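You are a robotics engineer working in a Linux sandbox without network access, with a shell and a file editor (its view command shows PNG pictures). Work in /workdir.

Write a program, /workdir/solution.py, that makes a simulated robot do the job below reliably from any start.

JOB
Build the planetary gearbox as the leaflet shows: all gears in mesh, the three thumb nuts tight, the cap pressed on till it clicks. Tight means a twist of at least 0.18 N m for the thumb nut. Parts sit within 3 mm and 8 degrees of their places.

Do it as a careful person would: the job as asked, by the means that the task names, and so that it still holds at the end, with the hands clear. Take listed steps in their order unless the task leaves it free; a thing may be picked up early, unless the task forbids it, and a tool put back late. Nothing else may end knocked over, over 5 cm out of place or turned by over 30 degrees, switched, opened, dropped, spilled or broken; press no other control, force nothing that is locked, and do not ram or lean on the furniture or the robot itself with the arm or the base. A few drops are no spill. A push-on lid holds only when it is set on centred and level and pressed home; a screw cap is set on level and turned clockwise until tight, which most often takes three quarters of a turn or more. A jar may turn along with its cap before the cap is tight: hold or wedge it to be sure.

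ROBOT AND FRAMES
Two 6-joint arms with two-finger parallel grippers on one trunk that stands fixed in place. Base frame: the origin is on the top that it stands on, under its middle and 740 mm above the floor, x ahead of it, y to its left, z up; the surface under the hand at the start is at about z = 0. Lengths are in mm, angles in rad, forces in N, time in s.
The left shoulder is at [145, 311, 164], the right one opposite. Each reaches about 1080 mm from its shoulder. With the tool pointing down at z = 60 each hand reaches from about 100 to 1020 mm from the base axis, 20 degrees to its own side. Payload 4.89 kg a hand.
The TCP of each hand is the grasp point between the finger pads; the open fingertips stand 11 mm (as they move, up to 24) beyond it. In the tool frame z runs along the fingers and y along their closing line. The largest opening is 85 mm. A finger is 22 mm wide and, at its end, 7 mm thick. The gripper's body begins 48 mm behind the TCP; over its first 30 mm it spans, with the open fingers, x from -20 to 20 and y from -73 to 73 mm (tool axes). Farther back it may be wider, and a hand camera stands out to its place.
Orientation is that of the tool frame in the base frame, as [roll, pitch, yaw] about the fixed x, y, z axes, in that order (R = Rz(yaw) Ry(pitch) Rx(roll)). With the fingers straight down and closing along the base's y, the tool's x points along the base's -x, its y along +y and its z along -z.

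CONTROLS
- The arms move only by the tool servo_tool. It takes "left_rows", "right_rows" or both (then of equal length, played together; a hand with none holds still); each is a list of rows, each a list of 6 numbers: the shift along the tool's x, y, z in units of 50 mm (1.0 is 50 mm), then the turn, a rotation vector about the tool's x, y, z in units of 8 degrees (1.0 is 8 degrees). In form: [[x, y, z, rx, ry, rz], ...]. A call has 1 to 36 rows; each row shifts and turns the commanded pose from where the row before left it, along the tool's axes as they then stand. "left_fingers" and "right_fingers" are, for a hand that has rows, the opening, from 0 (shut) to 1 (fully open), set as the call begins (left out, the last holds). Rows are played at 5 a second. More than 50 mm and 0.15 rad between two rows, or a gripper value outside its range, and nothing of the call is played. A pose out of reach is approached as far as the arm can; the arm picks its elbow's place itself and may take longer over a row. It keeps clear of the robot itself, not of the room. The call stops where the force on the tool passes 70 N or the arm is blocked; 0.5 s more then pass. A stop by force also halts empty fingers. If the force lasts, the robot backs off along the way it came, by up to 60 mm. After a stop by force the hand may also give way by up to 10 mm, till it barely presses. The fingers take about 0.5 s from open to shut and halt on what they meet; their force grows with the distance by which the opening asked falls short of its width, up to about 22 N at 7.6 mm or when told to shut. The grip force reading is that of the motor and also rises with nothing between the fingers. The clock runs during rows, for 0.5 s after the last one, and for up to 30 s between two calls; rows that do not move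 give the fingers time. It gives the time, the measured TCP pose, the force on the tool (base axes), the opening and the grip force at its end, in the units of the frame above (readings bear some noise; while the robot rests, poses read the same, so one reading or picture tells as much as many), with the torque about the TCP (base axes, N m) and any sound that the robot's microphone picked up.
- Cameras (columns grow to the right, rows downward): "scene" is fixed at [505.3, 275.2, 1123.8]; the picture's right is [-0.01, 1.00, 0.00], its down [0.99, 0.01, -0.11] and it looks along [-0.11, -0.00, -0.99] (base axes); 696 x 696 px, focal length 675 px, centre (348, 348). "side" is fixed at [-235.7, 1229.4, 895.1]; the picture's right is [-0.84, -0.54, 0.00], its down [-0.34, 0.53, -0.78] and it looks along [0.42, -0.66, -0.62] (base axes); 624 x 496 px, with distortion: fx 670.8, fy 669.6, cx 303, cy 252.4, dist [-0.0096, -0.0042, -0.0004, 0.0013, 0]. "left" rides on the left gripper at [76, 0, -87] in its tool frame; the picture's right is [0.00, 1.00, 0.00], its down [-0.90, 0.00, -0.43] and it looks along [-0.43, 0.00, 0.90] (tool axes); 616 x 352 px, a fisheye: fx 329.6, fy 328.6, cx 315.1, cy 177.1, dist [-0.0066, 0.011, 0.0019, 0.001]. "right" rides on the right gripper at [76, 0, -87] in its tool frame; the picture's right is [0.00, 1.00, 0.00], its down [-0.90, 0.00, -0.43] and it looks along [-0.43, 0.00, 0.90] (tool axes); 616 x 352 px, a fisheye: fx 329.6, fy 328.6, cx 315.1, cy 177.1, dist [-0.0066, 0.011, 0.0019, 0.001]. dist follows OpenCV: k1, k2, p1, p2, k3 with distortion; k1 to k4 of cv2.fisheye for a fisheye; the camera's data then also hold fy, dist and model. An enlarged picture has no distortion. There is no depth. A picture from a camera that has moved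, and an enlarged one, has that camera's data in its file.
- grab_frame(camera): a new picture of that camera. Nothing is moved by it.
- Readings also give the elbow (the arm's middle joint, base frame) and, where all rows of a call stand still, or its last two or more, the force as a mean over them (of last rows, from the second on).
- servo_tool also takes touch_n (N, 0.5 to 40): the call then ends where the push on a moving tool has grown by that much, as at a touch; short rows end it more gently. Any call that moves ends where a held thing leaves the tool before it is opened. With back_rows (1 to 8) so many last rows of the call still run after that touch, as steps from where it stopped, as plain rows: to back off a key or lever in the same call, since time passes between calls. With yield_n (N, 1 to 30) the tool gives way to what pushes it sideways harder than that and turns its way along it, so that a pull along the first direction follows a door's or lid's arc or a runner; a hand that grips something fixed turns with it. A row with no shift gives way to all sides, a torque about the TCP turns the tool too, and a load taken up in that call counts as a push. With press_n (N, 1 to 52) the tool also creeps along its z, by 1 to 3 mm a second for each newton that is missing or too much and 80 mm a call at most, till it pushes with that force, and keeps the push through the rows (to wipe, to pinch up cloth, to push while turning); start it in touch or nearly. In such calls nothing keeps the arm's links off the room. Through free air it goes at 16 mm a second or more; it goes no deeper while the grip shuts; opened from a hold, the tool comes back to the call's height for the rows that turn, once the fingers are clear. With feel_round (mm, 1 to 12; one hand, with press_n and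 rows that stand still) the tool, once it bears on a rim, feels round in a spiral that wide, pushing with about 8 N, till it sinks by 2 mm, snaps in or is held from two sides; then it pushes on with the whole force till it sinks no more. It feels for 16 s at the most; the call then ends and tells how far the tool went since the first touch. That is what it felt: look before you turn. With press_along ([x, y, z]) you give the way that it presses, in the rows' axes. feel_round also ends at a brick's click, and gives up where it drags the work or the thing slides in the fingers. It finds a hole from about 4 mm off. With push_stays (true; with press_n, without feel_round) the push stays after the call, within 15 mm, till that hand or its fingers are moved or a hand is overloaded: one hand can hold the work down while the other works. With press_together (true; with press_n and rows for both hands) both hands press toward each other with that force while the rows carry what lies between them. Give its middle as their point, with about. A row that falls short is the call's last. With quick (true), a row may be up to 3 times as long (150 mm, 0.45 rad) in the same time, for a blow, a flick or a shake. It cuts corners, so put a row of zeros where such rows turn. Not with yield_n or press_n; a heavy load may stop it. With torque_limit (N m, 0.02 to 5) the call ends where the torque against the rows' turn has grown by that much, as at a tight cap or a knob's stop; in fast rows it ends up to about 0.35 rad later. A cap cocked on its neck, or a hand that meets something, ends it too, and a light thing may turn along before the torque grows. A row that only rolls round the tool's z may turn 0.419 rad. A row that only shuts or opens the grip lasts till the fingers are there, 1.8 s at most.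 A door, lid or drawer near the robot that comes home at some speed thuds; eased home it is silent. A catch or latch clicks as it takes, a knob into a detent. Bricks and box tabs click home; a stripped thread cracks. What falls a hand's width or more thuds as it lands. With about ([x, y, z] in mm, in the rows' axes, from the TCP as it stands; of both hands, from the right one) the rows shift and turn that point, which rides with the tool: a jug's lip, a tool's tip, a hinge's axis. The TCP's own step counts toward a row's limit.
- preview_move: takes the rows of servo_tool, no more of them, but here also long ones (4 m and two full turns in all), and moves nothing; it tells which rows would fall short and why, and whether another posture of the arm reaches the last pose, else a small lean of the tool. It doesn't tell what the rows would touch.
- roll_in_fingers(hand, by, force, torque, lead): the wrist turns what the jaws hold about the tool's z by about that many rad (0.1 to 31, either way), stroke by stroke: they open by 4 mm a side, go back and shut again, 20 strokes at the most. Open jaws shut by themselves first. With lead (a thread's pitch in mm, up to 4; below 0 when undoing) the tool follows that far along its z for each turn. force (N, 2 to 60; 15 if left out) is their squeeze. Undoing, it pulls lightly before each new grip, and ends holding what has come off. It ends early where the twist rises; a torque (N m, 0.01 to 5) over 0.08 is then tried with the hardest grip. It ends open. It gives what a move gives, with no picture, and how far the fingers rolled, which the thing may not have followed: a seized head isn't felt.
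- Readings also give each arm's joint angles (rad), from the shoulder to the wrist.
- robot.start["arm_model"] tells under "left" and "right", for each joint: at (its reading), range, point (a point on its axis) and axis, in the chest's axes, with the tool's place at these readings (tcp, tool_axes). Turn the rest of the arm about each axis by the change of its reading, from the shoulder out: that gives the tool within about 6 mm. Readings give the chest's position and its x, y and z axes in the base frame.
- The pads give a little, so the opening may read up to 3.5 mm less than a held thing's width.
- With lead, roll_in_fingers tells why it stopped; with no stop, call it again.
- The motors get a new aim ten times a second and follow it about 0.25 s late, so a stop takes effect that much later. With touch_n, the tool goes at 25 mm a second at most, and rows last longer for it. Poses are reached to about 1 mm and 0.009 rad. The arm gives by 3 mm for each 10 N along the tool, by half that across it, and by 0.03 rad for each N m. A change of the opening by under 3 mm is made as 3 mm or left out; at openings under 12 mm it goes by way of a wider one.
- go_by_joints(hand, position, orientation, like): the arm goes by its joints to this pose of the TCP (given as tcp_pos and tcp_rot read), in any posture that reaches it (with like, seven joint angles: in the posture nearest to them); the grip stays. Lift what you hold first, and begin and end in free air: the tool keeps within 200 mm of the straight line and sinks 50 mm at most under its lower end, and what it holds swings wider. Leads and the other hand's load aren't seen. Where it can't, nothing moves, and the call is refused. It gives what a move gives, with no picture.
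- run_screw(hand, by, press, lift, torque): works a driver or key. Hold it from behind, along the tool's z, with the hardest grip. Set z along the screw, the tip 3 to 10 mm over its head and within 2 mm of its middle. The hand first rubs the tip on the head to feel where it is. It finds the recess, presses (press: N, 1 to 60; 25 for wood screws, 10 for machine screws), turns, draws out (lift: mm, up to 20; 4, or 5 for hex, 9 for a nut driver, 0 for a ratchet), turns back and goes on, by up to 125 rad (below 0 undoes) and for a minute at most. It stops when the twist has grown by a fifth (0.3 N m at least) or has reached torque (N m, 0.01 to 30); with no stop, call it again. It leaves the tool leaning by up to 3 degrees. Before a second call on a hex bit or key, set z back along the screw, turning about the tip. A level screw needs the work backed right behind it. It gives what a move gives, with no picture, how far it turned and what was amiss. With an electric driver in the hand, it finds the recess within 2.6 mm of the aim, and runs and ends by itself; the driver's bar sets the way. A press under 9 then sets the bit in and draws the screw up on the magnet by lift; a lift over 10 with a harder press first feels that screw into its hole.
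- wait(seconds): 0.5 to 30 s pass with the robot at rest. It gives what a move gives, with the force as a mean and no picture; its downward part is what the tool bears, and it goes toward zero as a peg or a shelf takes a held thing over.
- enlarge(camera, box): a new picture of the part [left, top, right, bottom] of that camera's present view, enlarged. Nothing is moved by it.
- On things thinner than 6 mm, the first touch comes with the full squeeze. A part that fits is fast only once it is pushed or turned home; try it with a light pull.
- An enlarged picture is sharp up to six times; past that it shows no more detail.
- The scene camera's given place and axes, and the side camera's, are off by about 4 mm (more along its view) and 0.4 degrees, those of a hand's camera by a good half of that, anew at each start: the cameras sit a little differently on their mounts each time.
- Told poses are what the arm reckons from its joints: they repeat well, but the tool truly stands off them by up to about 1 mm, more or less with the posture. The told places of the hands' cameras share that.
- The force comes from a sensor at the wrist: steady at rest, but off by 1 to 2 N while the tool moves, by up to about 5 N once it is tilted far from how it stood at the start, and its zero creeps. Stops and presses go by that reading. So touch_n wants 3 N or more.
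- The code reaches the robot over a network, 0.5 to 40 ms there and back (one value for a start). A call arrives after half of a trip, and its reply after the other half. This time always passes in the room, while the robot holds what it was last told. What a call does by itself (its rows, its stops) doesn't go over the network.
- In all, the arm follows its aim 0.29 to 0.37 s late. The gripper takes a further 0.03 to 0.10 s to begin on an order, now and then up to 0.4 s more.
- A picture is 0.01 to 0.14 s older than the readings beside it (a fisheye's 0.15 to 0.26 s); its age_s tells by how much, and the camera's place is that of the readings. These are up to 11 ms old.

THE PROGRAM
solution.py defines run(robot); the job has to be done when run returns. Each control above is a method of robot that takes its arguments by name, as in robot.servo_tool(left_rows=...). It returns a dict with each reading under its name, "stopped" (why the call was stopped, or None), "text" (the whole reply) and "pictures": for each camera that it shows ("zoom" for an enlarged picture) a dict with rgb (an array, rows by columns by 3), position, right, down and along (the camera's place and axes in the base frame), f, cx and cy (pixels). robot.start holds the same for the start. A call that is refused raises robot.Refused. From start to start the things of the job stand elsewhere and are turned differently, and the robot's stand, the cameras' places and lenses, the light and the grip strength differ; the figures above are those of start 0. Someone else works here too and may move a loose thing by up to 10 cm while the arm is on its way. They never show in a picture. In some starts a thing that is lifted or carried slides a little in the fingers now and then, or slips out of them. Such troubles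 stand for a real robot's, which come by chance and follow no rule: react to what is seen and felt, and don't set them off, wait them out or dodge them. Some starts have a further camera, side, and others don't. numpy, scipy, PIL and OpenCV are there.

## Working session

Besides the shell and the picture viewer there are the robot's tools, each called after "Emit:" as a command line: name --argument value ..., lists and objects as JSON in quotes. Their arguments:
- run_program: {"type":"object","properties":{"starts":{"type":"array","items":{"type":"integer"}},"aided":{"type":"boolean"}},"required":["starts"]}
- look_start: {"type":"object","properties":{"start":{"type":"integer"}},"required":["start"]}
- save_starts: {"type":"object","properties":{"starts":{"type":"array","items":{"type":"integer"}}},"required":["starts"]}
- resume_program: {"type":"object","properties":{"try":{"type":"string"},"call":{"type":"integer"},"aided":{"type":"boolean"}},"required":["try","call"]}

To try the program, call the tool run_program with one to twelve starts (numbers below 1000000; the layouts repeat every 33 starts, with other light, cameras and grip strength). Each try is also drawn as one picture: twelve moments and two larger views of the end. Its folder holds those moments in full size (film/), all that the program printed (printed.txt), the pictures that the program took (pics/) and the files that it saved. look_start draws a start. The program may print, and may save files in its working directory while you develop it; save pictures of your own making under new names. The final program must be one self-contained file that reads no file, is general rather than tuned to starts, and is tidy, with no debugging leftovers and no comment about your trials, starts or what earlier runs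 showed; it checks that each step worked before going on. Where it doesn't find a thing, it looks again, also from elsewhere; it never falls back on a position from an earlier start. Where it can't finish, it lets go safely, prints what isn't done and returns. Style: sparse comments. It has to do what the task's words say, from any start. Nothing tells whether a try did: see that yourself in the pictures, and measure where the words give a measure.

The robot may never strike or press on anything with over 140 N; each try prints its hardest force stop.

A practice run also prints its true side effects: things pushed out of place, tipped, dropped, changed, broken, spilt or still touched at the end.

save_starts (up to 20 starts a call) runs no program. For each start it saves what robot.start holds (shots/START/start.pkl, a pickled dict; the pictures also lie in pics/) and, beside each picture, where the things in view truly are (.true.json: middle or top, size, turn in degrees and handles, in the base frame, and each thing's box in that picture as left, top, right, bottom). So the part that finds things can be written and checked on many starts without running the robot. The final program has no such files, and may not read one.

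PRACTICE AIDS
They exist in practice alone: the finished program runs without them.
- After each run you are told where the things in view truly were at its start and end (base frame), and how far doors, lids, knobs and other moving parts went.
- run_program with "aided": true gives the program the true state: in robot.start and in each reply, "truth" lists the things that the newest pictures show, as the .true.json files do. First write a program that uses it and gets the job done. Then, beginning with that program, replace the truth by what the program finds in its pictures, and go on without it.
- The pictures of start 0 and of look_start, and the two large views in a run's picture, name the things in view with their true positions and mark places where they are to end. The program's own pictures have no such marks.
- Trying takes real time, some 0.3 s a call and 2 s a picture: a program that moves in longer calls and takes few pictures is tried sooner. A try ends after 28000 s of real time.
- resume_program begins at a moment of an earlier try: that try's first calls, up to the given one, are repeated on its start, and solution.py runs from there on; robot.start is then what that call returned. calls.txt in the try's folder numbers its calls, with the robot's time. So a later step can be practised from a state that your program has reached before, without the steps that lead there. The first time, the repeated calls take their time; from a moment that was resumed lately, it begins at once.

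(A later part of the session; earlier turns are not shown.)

```bash
cd /workdir && cat src/a_geo.py src/b_shape.py src/c_parts.py src/d_view.py
```

```text
"""Builds the two-stage planetary gearbox. Lengths are in mm, angles in rad."""
import contextlib
import functools
import itertools
from typing import NamedTuple

import cv2
import numpy as np
from scipy import ndimage
from scipy.optimize import least_squares
from scipy.spatial.transform import Rotation

cv2.setNumThreads(1)
DEG = np.pi / 180
UP = np.array([0.0, 0.0, 1.0])


# ---------------------------------------------------------------- frames

def unit(v):
    v = np.asarray(v, float)
    return v / (np.linalg.norm(v, axis=-1, keepdims=True) + 1e-12)


def wrap(angle, period=2 * np.pi):
    return (angle + period / 2) % period - period / 2


def polar(r, angle, z=0.0):
    return np.stack(np.broadcast_arrays(r * np.cos(angle), r * np.sin(angle), z), -1).astype(float)


def turn(rotvec):
    return cv2.Rodrigues(np.asarray(rotvec, float))[0]


def rotvec(R):
    return Rotation.from_matrix(R[:3, :3]).as_rotvec()


def frame(p=(0, 0, 0), R=np.eye(3)):
    T = np.eye(4)
    T[:3, :3], T[:3, 3] = R, p
    return T


def upright(p=(0, 0, 0), yaw=0.0):
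    return frame(p, turn(UP * yaw))


def downward(p=(0, 0, 0), yaw=0.0):
    """Tool pose with the fingers straight down and the hand camera on the side of yaw."""
    return frame(p, turn(UP * yaw) @ np.diag([1.0, -1.0, -1.0]))


def inverse(T):
    return frame(-T[:3, :3].T @ T[:3, 3], T[:3, :3].T)


def apply(T, P):
    return np.asarray(P, float) @ T[:3, :3].T + T[:3, 3]


def shifted(T, by):
    return frame(T[:3, 3] + by, T[:3, :3])


def at_height(T, z):
    return shifted(T, UP * (z - T[2, 3]))


def turned_about(T, point, vec):
    R = turn(vec)
    return frame(point + R @ (T[:3, 3] - point), R @ T[:3, :3])


def yaw_of(T):
    return np.arctan2(T[1, 0], T[0, 0])


def tilt_of(T):
    return np.arccos(np.clip(T[2, 2], -1, 1))


def heading(v):
    return np.arctan2(v[1], v[0])


def flat_gap(a, b):
    return float(np.hypot(a[0] - b[0], a[1] - b[1]))


# ---------------------------------------------------------------- shapes of the parts

class Shape:
    """Edges of a part, with height maps of its top and underside to tell which edges are hidden."""
    CELL = 0.2

    def __init__(self, radius, height, fold, spacing):
        self.radius, self.height, self.fold, self.spacing = radius, height, fold, spacing
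        self.size, self.half = np.hypot(radius, height / 3), int(radius / self.CELL) + 4
        n = 2 * self.half + 1
        self.top, self.under = np.full((n, n), -99, 'f4'), np.full((n, n), 999, 'f4')
        self.points, self.tangents, self.walls, self.marks = np.zeros((0, 3)), np.zeros((0, 3)), [], []

    def grid(self):
        axis = (np.arange(2 * self.half + 1, dtype='f4') - self.half) * self.CELL
        return np.meshgrid(axis, axis, indexing='ij', sparse=True)

    def solid(self, inside, low, high):
        self.top = np.where(inside, np.maximum(self.top, high), self.top).astype('f4')
        self.under = np.where(inside, np.minimum(self.under, low), self.under).astype('f4')

    def edge(self, points, tangents):
        self.points = np.vstack([self.points, points])
        self.tangents = np.vstack([self.tangents, np.broadcast_to(tangents, np.shape(points))])

    def between(self, a, b):
        a, b = np.asarray(a, float), np.asarray(b, float)
        n = max(1, round(np.linalg.norm(b - a) / self.spacing))
        return a + (np.arange(n)[:, None] + 0.5) / n * (b - a)

    def line(self, a, b):
        self.edge(self.between(a, b), unit(np.subtract(b, a)))

    def circle(self, r, z, at=(0, 0, 0)):
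        n = 6 * max(2, round(r / self.spacing))
        angles = np.arange(n) * 2 * np.pi / n
        self.edge(polar(r, angles, z) + at, polar(1, angles + np.pi / 2))

    def mark(self, colour, r, z, at=(0, 0, 0)):
        self.marks.append((colour, polar(r, np.arange(24) * 15 * DEG, z) + at))
        return self

    def lathe(self, profile, at=(0, 0, 0)):
        """Body of revolution; the profile (r, z) runs from the outer foot up and inward."""
        x, y = self.grid()
        r = np.hypot(x - at[0], y - at[1])
        radii, heights = np.array(profile, float)[::-1].T
        self.solid((r >= radii[0]) & (r <= radii[-1]), heights.min(),
                   np.interp(r, radii + 1e-6 * np.arange(len(radii)), heights))
        for radius, z in profile:
            if radius > 0:
                self.circle(radius, z, at)
        for (r0, z0), (r1, z1) in zip(profile, profile[1:]):
            if r0 == r1 and z1 > z0:
                self.walls.append((np.asarray(at, float), r0, z0, z1))

    def prism(self, corners, low, high):
        corners = np.asarray(corners)[:, :2]
        mask = np.zeros(self.top.shape, 'u1')
        cv2.fillPoly(mask, [np.round((corners[:, ::-1] / self.CELL + self.half) * 16).astype('i4')], 1, shift=4)
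        self.solid(mask > 0, low, high)
        for z in (low, high):
            for a, b in zip(corners, np.roll(corners, -1, 0)):
                self.line([*a, z], [*b, z])

    def teeth(self, count, phase, flank, low, high, roof):
        """Teeth with roof-shaped ends; the flank lists (radius, half width) from the inside out."""
        x, y = self.grid()
        r, off = np.hypot(x, y), wrap(np.arctan2(y, x) - phase, 2 * np.pi / count)
        along, across = r * np.cos(off), abs(r * np.sin(off))
        radii, widths = np.array(flank).T
        width = np.interp(along, radii, widths, left=-1, right=-1)
        drop = roof * across / np.maximum(width, 0.1)
        self.solid(across <= width, low + drop, high - drop)
        for k in range(count):
            T = upright(yaw=phase + k * 2 * np.pi / count)
            self.line(*apply(T, [(radii[0], 0, high), (radii[-1], 0, high)]))
            for side, z in itertools.product((-1, 1), (low + roof, high - roof)):
                for (r0, w0), (r1, w1) in zip(flank, flank[1:]):
                    self.line(*apply(T, [(r0, side * w0, z), (r1, side * w1, z)]))

    def inside(self, P, slack=0.0):
        i, j = (np.clip(np.rint(P[..., k] / self.CELL).astype(int) + self.half, 0, 2 * self.half) for k in (0, 1))
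        return (P[..., 2] < self.top[i, j] - slack) & (P[..., 2] > self.under[i, j] + slack)

    def finish(self):
        side = np.cross(self.tangents, UP) * 0.45
        real = ~(self.inside(self.points + side, -0.05) & self.inside(self.points - side, -0.05))
        self.points, self.tangents = self.points[real], self.tangents[real]
        return self

    def hides(self, P, eye):
        rays, bound = unit(eye - P), np.hypot(self.radius, self.height / 2)
        to_middle = UP * self.height / 2 - P
        nearest = (to_middle * rays).sum(1)
        near = (np.linalg.norm(to_middle - nearest[:, None] * rays, axis=1) < bound) & (nearest > -bound)
        hidden = np.zeros(len(P), bool)
        if near.any():
            starts, rays = (P + rays * (nearest - bound).clip(0)[:, None])[near].astype('f4'), rays[near].astype('f4')
            reach = min(2 * bound, ((self.height - starts[:, 2]) / rays[:, 2].clip(0.01)).max())
            steps = np.r_[0.8:6:0.6, 6:max(reach, 0) + 7:1.5].astype('f4')
            hidden[near] = self.inside(starts[:, None] + rays[:, None] * steps[:, None], 0.15).any(1)
        return hidden

    def cloud(self):
        return self.points[np.unique(np.round(self.points / 4), axis=0, return_index=True)[1]]

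    def edges(self, eye):
        """Points and tangents of the edges that are seen from eye, in the part's own frame."""
        points, tangents = [self.points], [self.tangents]
        for at, r, low, high in self.walls:
            gap = flat_gap(eye, at)
            if gap > r + 0.15 * abs(eye[2]):
                for side in (-1, 1):
                    foot = at + polar(r, heading(eye - at) + side * np.arccos(r / gap))
                    points.append(self.between(foot + UP * low, foot + UP * high))
                    tangents.append(np.broadcast_to(UP, points[-1].shape))
        points, tangents = np.vstack(points), np.vstack(tangents)
        side = unit(np.cross(tangents, eye - points)) * 0.3
        seen = ~(self.hides(points + side, eye) & self.hides(points - side, eye))
        return points[seen], tangents[seen]



POSTS = np.radians([90, 210, 330])
PINS = np.radians([30, 150, 270])
FLANK = [(11.8, 1.88), (14, 2.04), (15.5, 1.62), (17.2, 0.76)]


def base_shape():
    s = Shape(70, 109, 3, 2.5)
    s.lathe([(55, 35.5), (55, 45.8), (48, 45.8), (48, 43.4), (15.15, 43.4), (14.15, 42.4), (14.15, 38.4), (7.95, 38.4)])
    for at in polar(60, POSTS):
        s.lathe([(8.9, 10), (8.9, 45.8), (2.9, 45.8), (2.9, 107.3), (2, 108.4), (0, 108.4)], at)
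    return s.finish().mark('dull', 51.5, 45.8)


def board_shape():
    s = Shape(107, 12, 4, 4)
    s.prism(polar(106, np.radians([45, 135, 225, 315])), 0, 12)
    return s.finish()


def bearing_shape():
    s = Shape(14, 8, 0, 1.5)
    s.lathe([(14, 0.3), (14, 7.8), (6.1, 7.8)])
    s.finish()
    s.circle(11.7, 8)
    s.circle(8.2, 8)
    return s.mark('red', 10, 8)


def carrier_shape(plate, geared):
    s = Shape(38, plate + 21.2, 3, 2)
    top = plate + 5
    s.lathe([(16, plate), (16, top), (6, top), (6, top + 13.65), (4.6, top + 15.1), (0, top + 15.1)])
    for angle in PINS:
        s.prism(apply(upright(yaw=angle), [(5, -8, 0), (30, -8, 0), (30, 8, 0), (5, 8, 0)]), plate, top)
        s.lathe([(8, plate), (8, top), (4, top), (4, top + 14.8), (2.82, top + 16.2), (0, top + 16.2)], polar(30, angle))
    if geared:
        s.teeth(12, 0, FLANK, 0, 10, 2.1)
        s.lathe([(11.5, 0), (11.5, plate), (0, plate)])
    else:
        s.lathe([(6, 1.45), (6, plate), (0, plate)])
        s.circle(4.6, 0)
    return s.finish().mark('green' if geared else 'red', 12, top)


def ring_shape():
    s = Shape(69, 23.6, 3, 3)
    s.lathe([(55, 0), (55, 23.6), (48, 23.6)])
    for at in polar(60, POSTS):
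        s.lathe([(8.45, 0), (8.45, 23.6), (3.3, 23.6)], at)
    s.teeth(36, 0, [(42.8, 0.65), (48, 3.3)], 3.5, 17.5, 2.8)
    return s.finish().mark('blue', 51.5, 23.6)


def planet_shape():
    s = Shape(17.5, 18, 12, 1.5)
    s.teeth(12, 0, FLANK, 0, 10, 2.1)
    s.lathe([(11.9, 0), (11.9, 9.5), (8, 9.5), (8, 17.5), (7.57, 18), (4.26, 18)])
    return s.finish().mark('yellow', 9.5, 9.5)


def sun_shape():
    s = Shape(17.5, 56, 6, 1.5)
    s.teeth(12, 0, FLANK, 0, 10, 2.1)
    s.lathe([(11.3, 0), (11.3, 17), (5.8, 17), (5.8, 36.2), (0, 36.2)])
    s.prism(polar(5.7, np.arange(6) * 60 * DEG), 36.2, 46.6)
    s.lathe([(3.63, 46.6), (3.63, 55), (2.6, 56), (0, 56)])
    return s.finish().mark('orange', 8.5, 17)


def lid_shape():
    s = Shape(69, 15, 3, 2.5)
    s.lathe([(55, 0), (55, 5), (19, 5), (19, 15), (15.1, 15), (14.15, 14), (14.15, 10), (7.4, 10)])
    for at in polar(60, POSTS):
        s.lathe([(8.85, 0), (8.85, 5), (3.4, 5)], at)
    return s.finish().mark('dull', 17, 15)


def nut_shape():
    s = Shape(13.1, 17, 8, 1.2)
    angles = np.arange(64) * np.pi / 32
    s.prism(polar(12.25 + 0.8 * np.cos(8 * angles), angles), 7, 17)
    s.lathe([(7.2, 0), (7.2, 7), (0, 7)])
    s.finish()
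    s.circle(4.5, 17)
    s.circle(3.3, 17)
    return s.mark('grey', 8.5, 17)


def crank_shape():
    s = Shape(44, 32, 1, 1.5)
    s.lathe([(11, 0), (11, 12), (0, 12)])
    s.prism([(8, -6.9), (42.6, -6.9), (42.6, 6.9), (8, 6.9)], 0, 6.6)
    s.lathe([(7, 6.6), (7, 29.7), (5, 32), (0, 32)], (36, 0, 0))
    s.finish()
    for a, b in itertools.pairwise(polar(5.95, np.arange(7) * 60 * DEG, 12)):
        s.line(a, b)
    return s.mark('grey', 8.5, 12).mark('red', 3, 30, (36, 0, 0))


def cap_shape():
    s = Shape(9, 12, 0, 1.2)
    s.lathe([(9, 0), (9, 10), (7, 12), (0, 12)])
    return s.finish().mark('white', 4.5, 12)


def holder_shape():
    s = Shape(19.5, 31, 0, 2)
    s.lathe([(19.5, 0), (19.5, 31), (7, 31)])
    return s.finish().mark('dull', 13, 31)


SHAPES = {'base': base_shape(), 'bearing': bearing_shape(), 'output carrier': carrier_shape(25.5, False),
          'middle carrier': carrier_shape(18.8, True), 'ring': ring_shape(), 'planet': planet_shape(),
          'sun': sun_shape(), 'lid': lid_shape(), 'nut': nut_shape(), 'crank': crank_shape(), 'cap': cap_shape(),
          'holder': holder_shape()}
BOARD = board_shape()

# ---------------------------------------------------------------- pictures and pose fitting

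OPPONENT = np.array([[0.45, 0.45, 0.45], [0.9, -0.9, 0.0], [0.5, 0.5, -1.0]], 'f4')


class View:
    """A pinhole picture with its camera's place and axes (rows: right, down, along)."""

    def __init__(self, picture, eye=None, axes=None):
        self.rgb = np.ascontiguousarray(picture['rgb'])
        self.eye = np.asarray(picture['position'] if eye is None else eye, float)
        self.axes = unit([picture[k] for k in ('right', 'down', 'along')]) if axes is None else axes
        self.f = picture['f']
        self.middle = np.array([picture['cx'], picture['cy']], float)
        self.screens, self.others, self.tool, self.wood = [], [], None, None

    def past(self, things, *meant):
        """From now on, the things other than those meant may hide what is looked for."""
        self.others = [thing for thing in things if thing not in meant and self.covers(thing.cloud, -20).any()]
        return self

    def smooth(self):
        return cv2.GaussianBlur(cv2.transform(self.rgb.astype('f4'), OPPONENT), (0, 0), 0.9)

    def grain(self):
        return grain_of(cv2.GaussianBlur(self.smooth, (0, 0), 0.8))

    def hues(self):
        r, g, b = np.moveaxis(np.log(cv2.GaussianBlur(self.rgb.astype('f4'), (0, 0), 0.8) + 8), 2, 0)
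        return np.dstack([r - g, g - b, g])

    def wood_hue(self):
        spots = np.mgrid[100:560:10, -600:600:10, 0:1].reshape(3, -1).T
        hues = sample(self.hues, self.project(spots[self.shows(spots)])[None])[0]
        return np.median(hues[hues[:, 1] >= np.percentile(hues[:, 1], 85) - 0.22], 0)

    def colours(self):
        """Masks of the colours, judged against the wood of the bench."""
        u, v, light = np.moveaxis(self.hues - self.wood, 2, 0)
        masks = {'yellow': (v > 0.4) & (u < 0.15) & (u > -0.35), 'orange': (v > 0.3) & (u > 0.22) & (v > 0.7 * u),
                 'green': (u < -0.45) & (v > -0.25), 'blue': (v < -0.62) & (u < 0),
                 'red': (u - 0.55 * v > 0.2) & (v < 0.7 * u)}
        plain = ~np.logical_or.reduce(list(masks.values()))
        dull = plain & ((v < -0.2) | (light < -0.8))
        grey = (dull | plain & (v + 0.25 * light < -0.24)) & (light < -0.15)
        return {**masks, 'dull': dull, 'grey': grey, 'white': dull & (light > -0.3), 'wood': plain & ~dull}

    def share(self, colour, P):
        """How many of the points in view have this colour."""
        P = P[self.shows(P)]
        return float(self.mask_at(self.colours[colour], P).mean()) if len(P) else 0.0

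    def mask_at(self, mask, P):
        u, v = np.moveaxis(self.project(P).clip(0, np.array(mask.shape[::-1]) - 1).astype(int), -1, 0)
        return mask[v, u]

    def project(self, P):
        d = (np.asarray(P, float) - self.eye) @ self.axes.T
        return self.middle + self.f * d[..., :2] / np.maximum(d[..., 2:], 1.0)

    def on_plane(self, uv, z):
        d = (np.asarray(uv, float) - self.middle) / self.f @ self.axes[:2] + self.axes[2]
        return self.eye + d * (z - self.eye[2]) / d[..., 2:]

    def scale(self, P):
        return self.f / max((P - self.eye) @ self.axes[2], 1.0)

    def covers(self, P, border=4):
        uv = self.project(P)
        return ((uv > border) & (uv < np.array(self.rgb.shape[1::-1]) - border)).all(-1)

    def shows(self, P):
        seen = self.covers(P)
        for screen in self.screens + [thing.hides for thing in self.others]:
            seen[seen] = ~screen(P[seen], self.eye)
        return seen

    def edges(self, shape, T):
        P, along = shape.edges(apply(inverse(T), self.eye))
        seen = self.shows(apply(T, P))
        return P[seen], along[seen]

    def trace(self, T, P, along):
        uv = self.project(apply(T, P))
        return uv, unit(self.project(apply(T, P + 0.05 * along)) - uv)[:, ::-1] * [1, -1]

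    def snap(self, uv, normal, reach):
        """Offset along each normal to the likeliest edge in the picture, and that edge's contrast."""
        steps = np.arange(-np.ceil(reach) - 1.5, np.ceil(reach) + 1.6, 0.5)
        line = uv[:, None] + steps[:, None] * normal[:, None]
        beside = (normal[:, ::-1] * [1, -1])[:, None]
        colour = sum(sample(self.smooth, line + k * beside) for k in (-1.5, 0, 1.5)) / 3
        slope = np.linalg.norm(colour[:, 2:] - colour[:, :-2], axis=2)
        a, b, c, steps = slope[:, :-2], slope[:, 1:-1], slope[:, 2:], steps[2:-2]
        merit = np.where((b > a) & (b >= c), np.sqrt(b) * np.exp(-0.7 * (steps / reach) ** 2), 0)
        pick = np.arange(len(uv)), merit.argmax(1)
        a, b, c = a[pick], b[pick], c[pick]
        offset = steps[pick[1]] + np.clip(0.25 * (a - c) / (a - 2 * b + c - 1e-6), -0.5, 0.5)
        return offset, np.where(merit[pick] > 0, b, 0)


def sample(image, uv):
    uv = (uv - 0.5).astype('f4')
    return cv2.remap(image, uv[..., 0], uv[..., 1], cv2.INTER_LINEAR, borderMode=cv2.BORDER_REPLICATE)


def fit(shape, view, T, spread, axes=np.eye(3), reaches=(1.6, 1.0, 0.6, 0.4, 0.3), prior=None, pivot=(0, 0, 0)):
    """Moves a pose until the shape's edges lie on the picture's; gives it and the share of edges that do.

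    spread tells how far the pose may be from prior: mm along the axes, then degrees about them.
    """
    prior = T if prior is None else prior
    spread = np.asarray(spread, float) * [1, 1, 1, DEG, DEG, DEG]
    for step, reach in enumerate(reaches):
        if step in (0, len(reaches) - 2):
            P, along = view.edges(shape, T)
        if len(P) < 12:
            return T, 0.0
        centre = apply(T, pivot)
        scale = view.scale(centre)
        pixels = max(reach * scale, 1.2 + 2.5 * reach)
        uv, normal = view.trace(T, P, along)
        offset, contrast = view.snap(uv, normal, pixels)
        strength = contrast ** 2 / (contrast ** 2 + 6)
        weight = strength / (1 + (2.5 * offset / pixels) ** 2) * 60 / len(P) / max(0.1 * scale, 0.5) ** 2
        world = apply(T, P)
        slant = ((uv - view.middle) * normal).sum(1, keepdims=True) / view.f
        pull = (normal @ view.axes[:2] - slant * view.axes[2]) * view.f / ((world - view.eye) @ view.axes[2:].T)
        J = np.hstack([pull @ axes, np.cross(world - centre, pull) @ axes]) * spread
        away = np.r_[(centre - apply(prior, pivot)) @ axes, rotvec(T[:3, :3] @ prior[:3, :3].T) @ axes]
        away = np.divide(away, spread, out=np.zeros(6), where=spread > 0)
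        change = spread * np.linalg.solve(J.T @ (J * weight[:, None]) + np.eye(6), J.T @ (weight * offset) - away)
        T = shifted(turned_about(T, centre, axes @ change[3:]), axes @ change[:3])
    return T, agreement(view, *view.trace(T, P, along), max(0.3 * scale, 1.0))


def agreement(view, uv, normal, slack):
    """From 0 for chance to 1 where a clear edge runs the right way through every point."""
    spots = uv[:, None] + np.linspace(-slack, slack, 3)[:, None] * normal[:, None]
    return float((sample(view.grain, spots).mean(1) * doubled(normal)).sum(1).mean())


def doubled(normal):
    return np.stack([normal[:, 0] ** 2 - normal[:, 1] ** 2, 2 * normal[:, 0] * normal[:, 1]], 1)


def grain_of(image):
    """The direction of the edges at each pixel, as a vector of twice the angle that fades with contrast."""
    gx, gy = (cv2.Sobel(image, cv2.CV_32F, *d, scale=1 / 4) for d in ((1, 0), (0, 1)))
    xx, yy, xy = (gx * gx).sum(2), (gy * gy).sum(2), (gx * gy).sum(2)
    return np.dstack([xx - yy, 2 * xy]) / (xx + yy + 1.5 * np.median(xx + yy) + 2)[..., None]


def search(shape, view, poses, span, coloured=True, pixels_per_mm=None, taken=()):
    """Slides each pose level by up to span; gives the best match of each, best first, as (score, pose)."""
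    scale = view.scale(poses[0][:3, 3])
    shrink = min(1.0, (pixels_per_mm or 6.5 / np.sqrt(shape.radius)) / scale)

    def small(image):
        return cv2.resize(image.astype('f4'), None, fx=shrink, fy=shrink, interpolation=cv2.INTER_AREA)
    marks = shape.marks if coloured else []
    layers = np.dstack([grain_of(small(view.smooth)), *(small(view.colours[colour]) for colour, _ in marks)])
    slide, half = int(span * scale * shrink) + 1, int(np.hypot(shape.radius, shape.height) * scale * shrink * 1.2)
    layers, found = cv2.GaussianBlur(layers, (0, 0), 0.6), []
    for T in poses:
        P, along = view.edges(shape, T)
        centre = apply(T, UP * shape.height / 2)
        corner = np.floor(view.project(centre) * shrink).astype(int) - half
        template = np.zeros((2 * half + 1, 2 * half + 1, layers.shape[2]), 'f4')

        def stamp(uv, layer, values):
            u, v = (np.floor(uv * shrink).astype(int) - corner).clip(0, 2 * half).T
            np.add.at(template[..., layer], (v, u), values)
        uv, normal = view.trace(T, P, along)
        stamp(uv, slice(2), doubled(normal) / max(len(P), 20))
        for k, (_, spots) in enumerate(marks):
            stamp(view.project(apply(T, spots)), 2 + k, 0.3 / len(spots) / len(marks))
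        window = cv2.warpAffine(layers, np.c_[np.eye(2), slide - corner], (2 * (half + slide) + 1,) * 2)
        response = cv2.matchTemplate(window, template, cv2.TM_CCORR)
        for point in taken:
            spot = (view.project(point) - view.project(centre)) * shrink + slide
            cv2.circle(response, np.rint(spot).astype(int), 4, -1, cv2.FILLED)
        _, score, _, at = cv2.minMaxLoc(response)
        moved = view.on_plane(view.project(centre) + (np.array(at) - slide) / shrink, centre[2])
        found.append((score, shifted(T, moved - centre)))
    return sorted(found, key=lambda result: -result[0])


def nearby_turns(shape, most):
    """Turns of a part about its axis, close enough together for a search."""
    count = int(min(most, np.pi / (shape.fold or 99)) * 3 * np.sqrt(shape.radius) + 0.5)
    return [upright(yaw=k / 3 / np.sqrt(shape.radius)) for k in range(-count, count + 1)]


def match(shape, view, poses, span):
    """The pose near one of those given that fits best, and its score."""
    spin = 4 * bool(shape.fold or tilt_of(poses[0]) > 0.3)
    found = search(shape, view, [T @ turned for T in poses for turned in nearby_turns(shape, 0.4)], span)
    return max((fit(shape, view, T, (3, 3, 5, 3, 3, spin), reaches=(2, 1.6, 1, 0.6, 0.4, 0.3)) for _, T in found[:4]),
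               key=lambda result: result[1])
```

```bash
cd /workdir && cat src/e_reach.py src/f_arm.py src/g_bench.py
```

```text
# ---------------------------------------------------------------- where the arms can go

def tip_length(opening):
    return float(np.interp(opening, [0, 20, 40, 55, 70, 85], [23.7, 23.9, 22.4, 20.1, 16.4, 10.9]))


def hand_boxes(opening):
    """The gripper and its camera as boxes (low corner, high corner) in the tool frame; fingers first."""
    a, t = opening / 2, tip_length(opening)
    finger = [((-11, a, t - 38), (11, a + 7, t)), ((-7.5, a, t - 44), (7.5, a + 14, t - 6.5)),
              ((-13.5, a, t - 60), (13.5, a + 35, t - 44)), ((-19, 0.8 * a, t - 75), (19, 0.7 * a + 47, t - 58))]
    mirrored = [((x0, -y1, z0), (x1, -y0, z1)) for (x0, y0, z0), (x1, y1, z1) in finger]
    knuckle = 64 + 0.22 * a
    return np.array([*finger, *mirrored, ((-20, -knuckle, -90), (20, knuckle, t - 73)),
                     ((-55, -25, -125), (0, 25, -83)), ((0, -25, -125), (98, 25, -83))], float)


def box_gap(poses, boxes, balls):
    """For each tool pose, the least distance of the boxes from the balls (x, y, z, radius)."""
    if not balls.size:
        return np.full(len(poses), 1e3)
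    local = ((balls[..., :3] - poses[:, None, :3, 3]) @ poses[:, :3, :3]).astype('f4')
    least = np.inf
    for low, high in boxes.astype('f4'):
        x, y, z = np.moveaxis(np.maximum(low - local, local - high), -1, 0)
        outside = np.sqrt(x.clip(0) ** 2 + y.clip(0) ** 2 + z.clip(0) ** 2)
        least = np.minimum(least, outside + np.maximum(np.maximum(x, y), z).clip(None, 0))
    return (least - balls[..., 3]).min(1)


def ball_gap(a, b):
    if not b.size:
        return np.full(len(a), 1e3)
    p, q = a[..., :3], b[..., :3]
    square = (p * p).sum(-1)[..., None] + (q * q).sum(-1)[..., None, :] - 2 * p @ np.swapaxes(q, -1, -2)
    return (np.sqrt(square.clip(0)) - a[..., 3:] - b[..., None, :, 3]).min((1, 2))


def capsule(a, b, radius, count):
    a, b = np.broadcast_arrays(np.asarray(a, float), b)
    centres = np.linspace(a, b, count, axis=-2)
    return np.concatenate([centres, np.full((*centres.shape[:-1], 1), radius)], -1)


MAST = np.vstack([capsule((0, 0, 0), (0, 0, 25), 56, 2), capsule((0, 0, 94), (-80, 0, 94), 28, 4),
                  capsule((-30, 0, 100), (-115, 0, 840), 25, 24), capsule((-120, -40, 850), (-120, 40, 850), 70, 2)])


class Posture:
    """The arm's links, as balls, for a batch of tool poses."""

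    def __init__(self, foot, poses):
        side = -np.sign(foot[1])
        tool_x, tool_z, tcp = poses[:, :3, 0], poses[:, :3, 2], poses[:, :3, 3]
        wrist = tcp - 242 * tool_z
        offset = (wrist - foot).T
        self.heading = heading(offset) - side * np.arcsin(134 / np.hypot(*offset[:2]).clip(134))
        ahead, left = polar(1, self.heading), polar(1, self.heading + np.pi / 2)
        axis = unit(np.cross(tool_z, left))
        inward, hip, knee = side * left, foot + 164 * UP, wrist - 100 * axis
        out, rise = ((knee - hip) * ahead).sum(1), knee[:, 2] - hip[2]
        span = np.hypot(out, rise)
        lean = np.arctan2(out, rise) - np.arccos(((425 ** 2 - 392 ** 2 + span ** 2) / (850 * span)).clip(-1, 1))
        elbow = hip + 425 * (ahead * np.sin(lean)[:, None] + UP * np.cos(lean)[:, None])
        self.roll = np.arctan2((np.cross(axis, tool_x) * tool_z).sum(1), -(axis * tool_x).sum(1))
        self.joint_room = np.minimum.reduce([812 - span, span - 122, (172 * DEG - abs(self.roll)) * 200,
                                             (0.97 - abs((tool_z * left).sum(1))) * 300, np.hypot(*offset[:2]) - 190,
                                             (130 * DEG - abs(self.heading)) * 200])
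        self.upper = np.concatenate([
            capsule(foot + 0 * ahead, foot + 30 * UP, 76, 2), capsule(foot + 70 * UP + 0 * ahead, hip + 18 * UP, 73, 4),
            capsule(hip + 50 * inward, hip + 148 * inward, 72, 4),
            capsule(hip + 138 * inward, elbow + 138 * inward, 57, 11)], 1)
        self.middle = np.concatenate([
            capsule(elbow + 7 * inward, elbow + 158 * inward, 68, 5),
            capsule(elbow + 7 * inward, knee - 127 * inward, 42, 10)], 1)
        self.lower = np.concatenate([
            capsule(knee - 148 * inward, knee, 44, 6), capsule(knee - 20 * axis, wrist, 44, 5),
            capsule(wrist - 20 * tool_z, tcp - 115 * tool_z, 41, 6)], 1)
        self.balls = np.concatenate([self.upper, self.middle, self.lower], 1)
        self.hand = capsule(tcp - 20 * tool_z, tcp - 90 * tool_z + 25 * tool_x, 80, 2)
        self.poses = poses

    def own_gap(self, boxes):
        return np.minimum(ball_gap(self.lower, self.upper) - 20, box_gap(self.poses, boxes, self.upper) - 7)

    def gap(self, boxes, balls):
        return np.minimum(ball_gap(self.balls[:, 6:], balls), box_gap(self.poses, boxes, balls))


# ---------------------------------------------------------------- one arm

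class Trouble(Exception):
    """A step did not work as planned."""


class NoWay(Trouble):
    """A move was given up before it began."""


class BadHold(Trouble):
    """The load has to be put down and taken anew."""


class Hopeless(Exception):
    """The job cannot be finished."""


def eased(count):
    t = np.arange(1, count + 1) / count
    return t - 0.6 * np.sin(2 * np.pi * t) / (2 * np.pi)


def straight(a, b, step=28.0, pace=eased):
    shift, spin = b[:3, 3] - a[:3, 3], rotvec(b[:3, :3] @ a[:3, :3].T)
    count = int(max(np.linalg.norm(shift) / step, np.linalg.norm(spin) / 0.09)) + 1
    return [frame(a[:3, 3] + t * shift, turn(t * spin) @ a[:3, :3]) for t in pace(count)]


def even(count):
    return np.arange(1, count + 1) / count


def lean_of(T):
    """The shortest turn that takes a downward tool to the slant of T."""
    axis = np.cross(-UP, T[:3, 2])
    return unit(axis) * np.arctan2(np.linalg.norm(axis), -T[2, 2])


class Arm:
    def __init__(self, robot, name):
        self.robot, self.name, self.sounds = robot, name, ''
        self.foot = np.array(robot.start['arm_model'][name]['point'][0]) * [1, 1, 0]
        self.side = np.sign(self.foot[1])
        self.read(robot.start)
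        self.goal, self.agreed, self.opening = self.pose, 3, 85.0
        self.lens = robot.start['pictures'][name]
        self.camera_place = apply(inverse(self.pose), self.lens['position'])
        self.camera_axes = View(self.lens).axes @ self.pose[:3, :3]
        self.mount, self.calibrated, self.wood = np.zeros(6), False, None
        self.load, self.hold, self.gripped = None, np.eye(4), 0.0

    def read(self, reply):
        def get(key):
            return reply[f'{self.name}_{key}']
        self.pose = frame(get('tcp_pos'), Rotation.from_euler('xyz', get('tcp_rot')).as_matrix())
        self.width, self.force, self.torque = get('width'), np.array(get('force')), np.array(get('ft_torque'))
        self.text = reply['text']
        self.sounds += ''.join(line for line in self.text.splitlines() if line.startswith('heard'))
        self.stopped = reply['stopped'] or ('out of reach' if 'as far as the arm can' in self.text else None)

    def posture(self, poses=None):
        return Posture(self.foot, np.reshape(self.pose if poses is None else poses, (-1, 4, 4)))

    def lost_load(self):
        return self.load is not None and self.width < 2

    def boxes(self):
        """The room that the hand and its load take, in the tool frame."""
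        boxes = hand_boxes(max(self.opening, self.width))
        if self.load:
            cloud = apply(self.hold, self.load.shape.cloud)
            boxes = np.vstack([boxes, [[cloud.min(0), cloud.max(0)]]])
        return boxes

    def rows(self, path):
        steps = [inverse(a) @ b for a, b in itertools.pairwise([self.goal, *path])]
        return {f'{self.name}_rows': [np.r_[s[:3, 3] / 50, rotvec(s) / (8 * DEG)].tolist() for s in steps]}

    def can_follow(self, path):
        reply = self.robot.preview_move(**self.rows(path[::-1][::len(path) // 36 + 1][::-1]))
        return 'fall short' not in reply['text']

    def play(self, path, opening=None, rest=0, **options):
        """Follows the poses; tells whether it got to the end."""
        path = [*path, *[path[-1]] * rest]
        if opening is not None:
            self.opening = opening
            options[f'{self.name}_fingers'] = opening / 85
        for first in range(0, len(path), 36):
            part = path[first:first + 36]
            self.read(self.robot.servo_tool(**self.rows(part), **options))
            log('  play', self.name, len(part), options, self.pose[:3, 3], 'err', self.pose[:3, 3] - part[-1][:3, 3], 'F', self.force, 'w', self.width, self.stopped or '', extra(self.text))  # dev
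            if self.stopped:
                self.goal = self.pose if 'now the measured' in self.text else self.nearest_on([self.goal, *part])
                break
            self.goal = part[-1]
        self.follow_reading()
        return not self.stopped

    def nearest_on(self, path):
        poses = [T for a, b in itertools.pairwise(path) for T in straight(a, b, 0.25, even)]
        return min(poses, key=lambda T: np.linalg.norm((T - self.pose) * [40, 40, 40, 1]))

    def follow_reading(self):
        """Rows count from the commanded pose, which is not told: estimate it from the readings."""
        shift, spin = self.pose[:3, 3] - self.goal[:3, 3], rotvec(self.pose[:3, :3] @ self.goal[:3, :3].T)
        if np.linalg.norm(self.force) < 4:
            astray = np.linalg.norm(shift) > 3 or np.linalg.norm(spin) > 1.5 * DEG
            self.agreed = 1 if astray else min(self.agreed + 1, 8)
            self.goal = frame(self.goal[:3, 3] + shift / self.agreed, turn(spin / self.agreed) @ self.goal[:3, :3])
        if self.load:
            self.load.pose = self.pose @ self.hold

    def move(self, target, step=28.0, **options):
        return self.play(straight(self.goal, target, step, even if step < 10 else eased), **options)

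    def press(self, path, force):
        """Follows the poses while the tool creeps along its axis so as to push with this force."""
        done = self.play(path, press_n=force)
        ahead = self.pose[:3, 2]
        self.goal, self.agreed = shifted(self.goal, ahead * ((self.pose - self.goal)[:3, 3] @ ahead + 0.3 * force)), 1
        return done

    def roll(self, **options):
        self.read(self.robot.roll_in_fingers(hand=self.name, **options))
        self.goal, self.agreed = self.pose, 1

    def sweep(self, a, b):
        """A straight move on which the last joint turns evenly, and so never crosses its end."""
        leans = lean_of(a), lean_of(b)
        yaws = np.array([yaw_of(turn(-lean) @ T[:3, :3]) for lean, T in zip(leans, (a, b))])
        rolls = wrap(yaws - np.pi - self.posture([a, b]).heading)
        count = int(np.linalg.norm(b[:3, 3] - a[:3, 3]) / 30) + 1
        while True:
            t = np.r_[0, eased(count)]
            places = a[:3, 3] + np.outer(t, b[:3, 3] - a[:3, 3])
            slants = [frame(p, turn(leans[0] + k * (leans[1] - leans[0]))) for p, k in zip(places, t)]
            yaws = np.pi + self.posture(slants @ downward()).heading + rolls[0] + t * (rolls[1] - rolls[0])
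            path = np.array([T @ downward(yaw=yaw) for T, yaw in zip(slants, yaws)])
            fastest = np.linalg.norm(np.diff(path[:, :3, :3], axis=0), axis=(1, 2)).max() / np.sqrt(2)
            if fastest < 0.145 or count > 150:
                return list(path[1:])
            count = int(count * fastest / 0.14) + 1

    def look(self, point, radius):
        """An enlarged picture of what lies within radius of the point."""
        ray = self.camera_axes @ (apply(inverse(self.pose), point) - self.camera_place)
        off_axis = np.arctan2(np.hypot(*ray[:2]), ray[2])
        half = self.lens['f'] * np.arctan(radius / np.linalg.norm(ray))
        middle = [self.lens['cx'], self.lens['cy']] + self.lens['f'] * off_axis * unit(ray[:2])
        return self.picture(middle, half, 5.5 * ray[2])

    def look_round(self):
        return self.picture([self.lens['cx'], self.lens['cy'] - 110], 270)

    def picture(self, middle, half, longest_focus=np.inf):
        picture = enlarged(self.robot, self.name, middle, half)
        if picture['f'] > longest_focus:
            k = longest_focus / picture['f']
            picture = {**picture, **{key: k * picture[key] for key in ('f', 'cx', 'cy')},
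                       'rgb': cv2.resize(picture['rgb'], None, fx=k, fy=k, interpolation=cv2.INTER_AREA)}
        tool = frame(self.pose[:3, 3], turn(rotvec(View(picture).axes.T @ self.camera_axes)))
        view = View(picture, *self.camera_at(tool, self.mount))
        view.screens.append(functools.partial(boxes_hide, hand_boxes(self.width)[:-1], inverse(tool)))
        self.wood = view.wood_hue() if self.wood is None else self.wood
        view.tool, view.wood = tool, self.wood
        return view

    def camera_at(self, tool, mount):
        return apply(tool, self.camera_place + mount[:3]), self.camera_axes @ turn(mount[3:] * DEG) @ tool[:3, :3].T


def enlarged(robot, camera, middle, half):
    rows, columns = robot.start['pictures'][camera]['rgb'].shape[:2]
    half = np.clip(half + max(6 - middle[1], middle[1] + 6 - rows, 0) * 1.3, 10, columns / 2 - 1)
    u, v = np.clip(middle, [half + 1, 6], [columns - half - 1, rows - 6])
    tall = min(0.8 * half, v - 1, rows - v - 1)
    box = [float(side) for side in (u - half, v - tall, u + half, v + tall)]
    return robot.enlarge(camera=camera, box=box)['pictures']['zoom']


def boxes_hide(boxes, to_tool, P, eye):
    P, eye = apply(to_tool, P), apply(to_tool, eye)
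    ray = (P - eye)[:, None]
    with np.errstate(divide='ignore', invalid='ignore'):
        a, b = (boxes[:, 0] - 0.8 - eye) / ray, (boxes[:, 1] + 0.8 - eye) / ray
    enter, leave = np.minimum(a, b).max(2), np.maximum(a, b).min(2)
    return ((enter < leave) & (enter > 0) & (enter < 1)).any(1)


# ---------------------------------------------------------------- finding things on the bench

# colour, least and greatest area, and the things that may look so from afar
PATCHES = [('blue', 5000, 32000, ['ring']), ('yellow', 400, 2400, ['planet']), ('orange', 350, 2200, ['sun']),
           ('green', 900, 4500, ['middle carrier']), ('red', 700, 4500, ['output carrier']),
           ('dull', 5000, 22000, ['base', 'lid']), ('red', 100, 900, ['bearing', 'crank']),
           ('grey', 900, 5000, ['lid', 'holder']), ('grey', 300, 1300, ['nut', 'bearing']),
           ('white', 140, 650, ['cap'])]
# how a fallen part comes to rest: its tilt, and the side toward which it has tipped, in degrees
LYING = {'output carrier': [(55, 90), (105, 90)], 'middle carrier': [(68, 90), (52, 75), (52, 105)],
         'planet': [(90, 15), (137, 15), (180, 0)], 'sun': [(105, 15), (105, 45)], 'bearing': [(90, 0)],
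         'nut': [(55, 22.5), (90, 22.5), (180, 0)], 'crank': [(91, 84), (91, 276)], 'cap': [(90, 0), (180, 0)]}


def outlines(mask, mode=cv2.RETR_EXTERNAL):
    return [c[:, 0] for c in cv2.findContours(mask.astype('u1'), mode, cv2.CHAIN_APPROX_NONE)[0] if len(c) > 7]


def patches(view):
    """Places on the bench that may show a part, as (point, radius, colour, names)."""
    for colour, least, most, names in PATCHES:
        height = 0.5 * min(SHAPES[names[0]].height, 80)
        for outline in outlines(view.colours[colour]):
            rim = view.on_plane(outline + 0.5 + 0.5 * unit(outline - outline.mean(0)), height)
            (x, y), radius = cv2.minEnclosingCircle(rim[:, :2].astype('f4'))
            point, area = np.array([x, y, height]), cv2.contourArea(rim[:, :2].astype('f4'))
            compact = radius ** 2 < (2.3 if 'carrier' in names[0] else 1.3) * area
            if not (least < area < most and compact and view.shows(rim).all()):
                continue
            around = point + polar(radius + 10, np.arange(36) * 10 * DEG)
            if -110 < x < 800 and unit(view.eye - point)[2] > 0.62 and view.share('wood', around) > 0.45:
                yield point, radius, colour, names


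def least_score(name):
    return 0.55 if name in ('bearing', 'nut', 'cap', 'holder') else 0.45


def resting_poses(shape, point, tilt, side):
    """A part on the bench at the point, tipped toward one of its sides, in every heading."""
    tipped = frame(R=turn(polar(tilt * DEG, (side + 90) * DEG)))
    P = apply(tipped, shape.points)
    tipped = shifted(tipped, -np.r_[P.mean(0)[:2], P[:, 2].min() * bool(tilt)])
    period = 2 * np.pi / (1 if tilt % 180 else shape.fold or np.inf)
    yaws = np.linspace(0, period, int(period * np.sqrt(shape.radius) * 2.2) + 1, endpoint=False)
    return [upright((*point[:2], 0), yaw) @ tipped for yaw in yaws]


def coloured(shape, view, T):
    return min(view.share(colour, apply(T, spots)) for colour, spots in shape.marks) > 0.3


def recognise(name, view, point, span, may_lie=False):
    """The best pose of a part on the bench near the point, as (score, pose); the score is 0 where none fits."""
    shape, results = SHAPES[name], []
    for tilt, side in [(0, 0), *LYING.get(name, []) * may_lie]:
        for _, T in search(shape, view, resting_poses(shape, point, tilt, side), span)[:2]:
            _, T = search(shape, view, [T], 4)[0]
            T, score = fit(shape, view, T, (4, 4, 0.1, 3, 3, 5) if tilt else (4, 4, 0.1, 0, 0, 5 * bool(shape.fold)))
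            results.append((score * coloured(shape, view, T) - 0.07 * bool(tilt), T))
    return max(results, key=lambda result: result[0])


def recognise_anyhow(name, view, point, span, things):
    """The best pose of a part near the point that may lie on other things in any way, as (score, pose)."""
    shape, twins = SHAPES[name], [thing.middle for thing in things if thing.name == name]
    middle, poses, results = UP * shape.height / 2, [], [(0.0, frame(point))]
    for tilt in np.arange(0, 0.9 if shape.radius > 60 else np.pi, 0.195):
        for side, spin in itertools.product(2 * np.pi * even(int(31 * np.sin(tilt)) + 1),
                                            np.arange(0, 2 * np.pi / (shape.fold or 99), 0.2)):
            poses.append(frame(point, turn(polar(tilt, side))) @ upright(-middle, spin))
    matches = search(shape, view, poses, span, pixels_per_mm=17 / shape.size, taken=twins)
    for _, T in matches[:150]:
        ray, centre = unit(point - view.eye), apply(T, middle)
        T = turned_about(T, centre, np.cross(ray, unit(centre - view.eye)))
        for reaches in (shape.size * np.array([0.15, 0.12, 0.1, 0.08]), (1.6, 1, 0.6, 0.4, 0.3)):
            T, score = fit(shape, view, T, (8, 8, 30, 12, 12, 12), view.axes.T, reaches, pivot=middle)
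        if all(np.linalg.norm(apply(T, middle) - twin) > shape.height * 0.7 for twin in twins):
            results.append((score * coloured(shape, view, T), T))
    return max(results, key=lambda result: result[0])


class Thing:
    def __init__(self, name, pose):
        self.name, self.shape, self.size, self.pose = name, SHAPES[name], SHAPES[name].size, pose
        self.seat, self.fast = np.eye(4) if name == 'base' else None, False

    @property
    def fitted(self):
        return self.seat is not None

    @property
    def place(self):
        return self.pose[:3, 3]

    @property
    def middle(self):
        return apply(self.pose, UP * self.shape.height / 2)

    @property
    def cloud(self):
        return apply(self.pose, self.shape.cloud)

    def hides(self, P, eye):
        return self.shape.hides(apply(inverse(self.pose), P), apply(inverse(self.pose), eye))

    def explains(self, view, point, colour):
        if colour not in ('dull', 'grey', 'white', *dict(self.shape.marks)):
            return False
        hull = cv2.convexHull(view.project(self.cloud).astype('f4'))
        return cv2.pointPolygonTest(hull, view.project(point).tolist(), True) > -4 * view.scale(point)


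class FixedCamera:
    def __init__(self, robot, name):
        self.robot, self.name, self.whole = robot, name, View(robot.start['pictures'][name])
        self.wood, self.offset = self.whole.wood_hue(), np.zeros(3)

    def align(self, things):
        """Corrects the camera's place by a thing that a hand camera has found."""
        for thing in things:
            score, pose = recognise(thing.name, self.look(thing.middle, thing.size + 55), thing.middle, 45)
            if score > least_score(thing.name):
                self.offset = thing.place - pose[:3, 3]
                return

    def look(self, point, radius):
        return self.picture(self.whole.project(point - self.offset), radius * self.whole.scale(point))

    def look_round(self):
        return self.look(np.array([300.0, 0, 0]), 950)

    def picture(self, middle, half):
        view = View(enlarged(self.robot, self.name, middle, half))
        view.wood, view.eye = self.wood, view.eye + self.offset
        return view


class Clutter:
    """The room that stands and racks may fill: whatever no picture has seen through."""
    CELL = 14.0
    CORNER = np.array([-80.0, -1120.0, 0.0])

    def __init__(self, feet):
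        self.filled, self.field = np.zeros((68, 161, 30), bool), None
        self.filled[15:, :, :21] = True
        for foot in feet:
            self.clear(foot, 100)

    def remove(self, free):
        cells = np.argwhere(self.filled)
        self.filled[tuple(cells[free(self.CORNER + self.CELL * cells)].T)] = False
        self.field = None

    def carve(self, view):
        other = cv2.morphologyEx((~view.colours['wood']).astype('u1'), cv2.MORPH_OPEN, np.ones((2, 2)))
        other = cv2.dilate(other, cv2.getStructuringElement(cv2.MORPH_ELLIPSE, (int(view.f / 38) | 1,) * 2))
        cv2.fillPoly(other, [rim for rim in outlines(other == 0) if cv2.contourArea(rim) < 0.012 * other.size], 1)
        margin = cv2.distanceTransform(1 - other, cv2.DIST_L2, 3) / view.f
        self.remove(lambda P: view.covers(P) & (view.mask_at(margin, P) * ((P - view.eye) @ view.axes[2]) > 5))

    def clear(self, place, radius):
        self.remove(lambda P: np.hypot(*(P - place).T[:2]) < radius)

    def gap(self, P):
        if self.field is None:
            solid = self.filled.copy()
            solid[..., 0] = ndimage.binary_opening(solid[..., 0], np.ones((2, 2)))
            for level in range(1, solid.shape[2]):
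                solid[..., level] &= ndimage.maximum_filter(solid[..., level - 1], 3)
            self.field = self.CELL * np.where(solid, 1 - ndimage.distance_transform_edt(solid),
                                              ndimage.distance_transform_edt(~solid))
        cells = np.moveaxis((P - self.CORNER) / self.CELL, -1, 0)
        return ndimage.map_coordinates(self.field, cells, order=1, mode='nearest')
```

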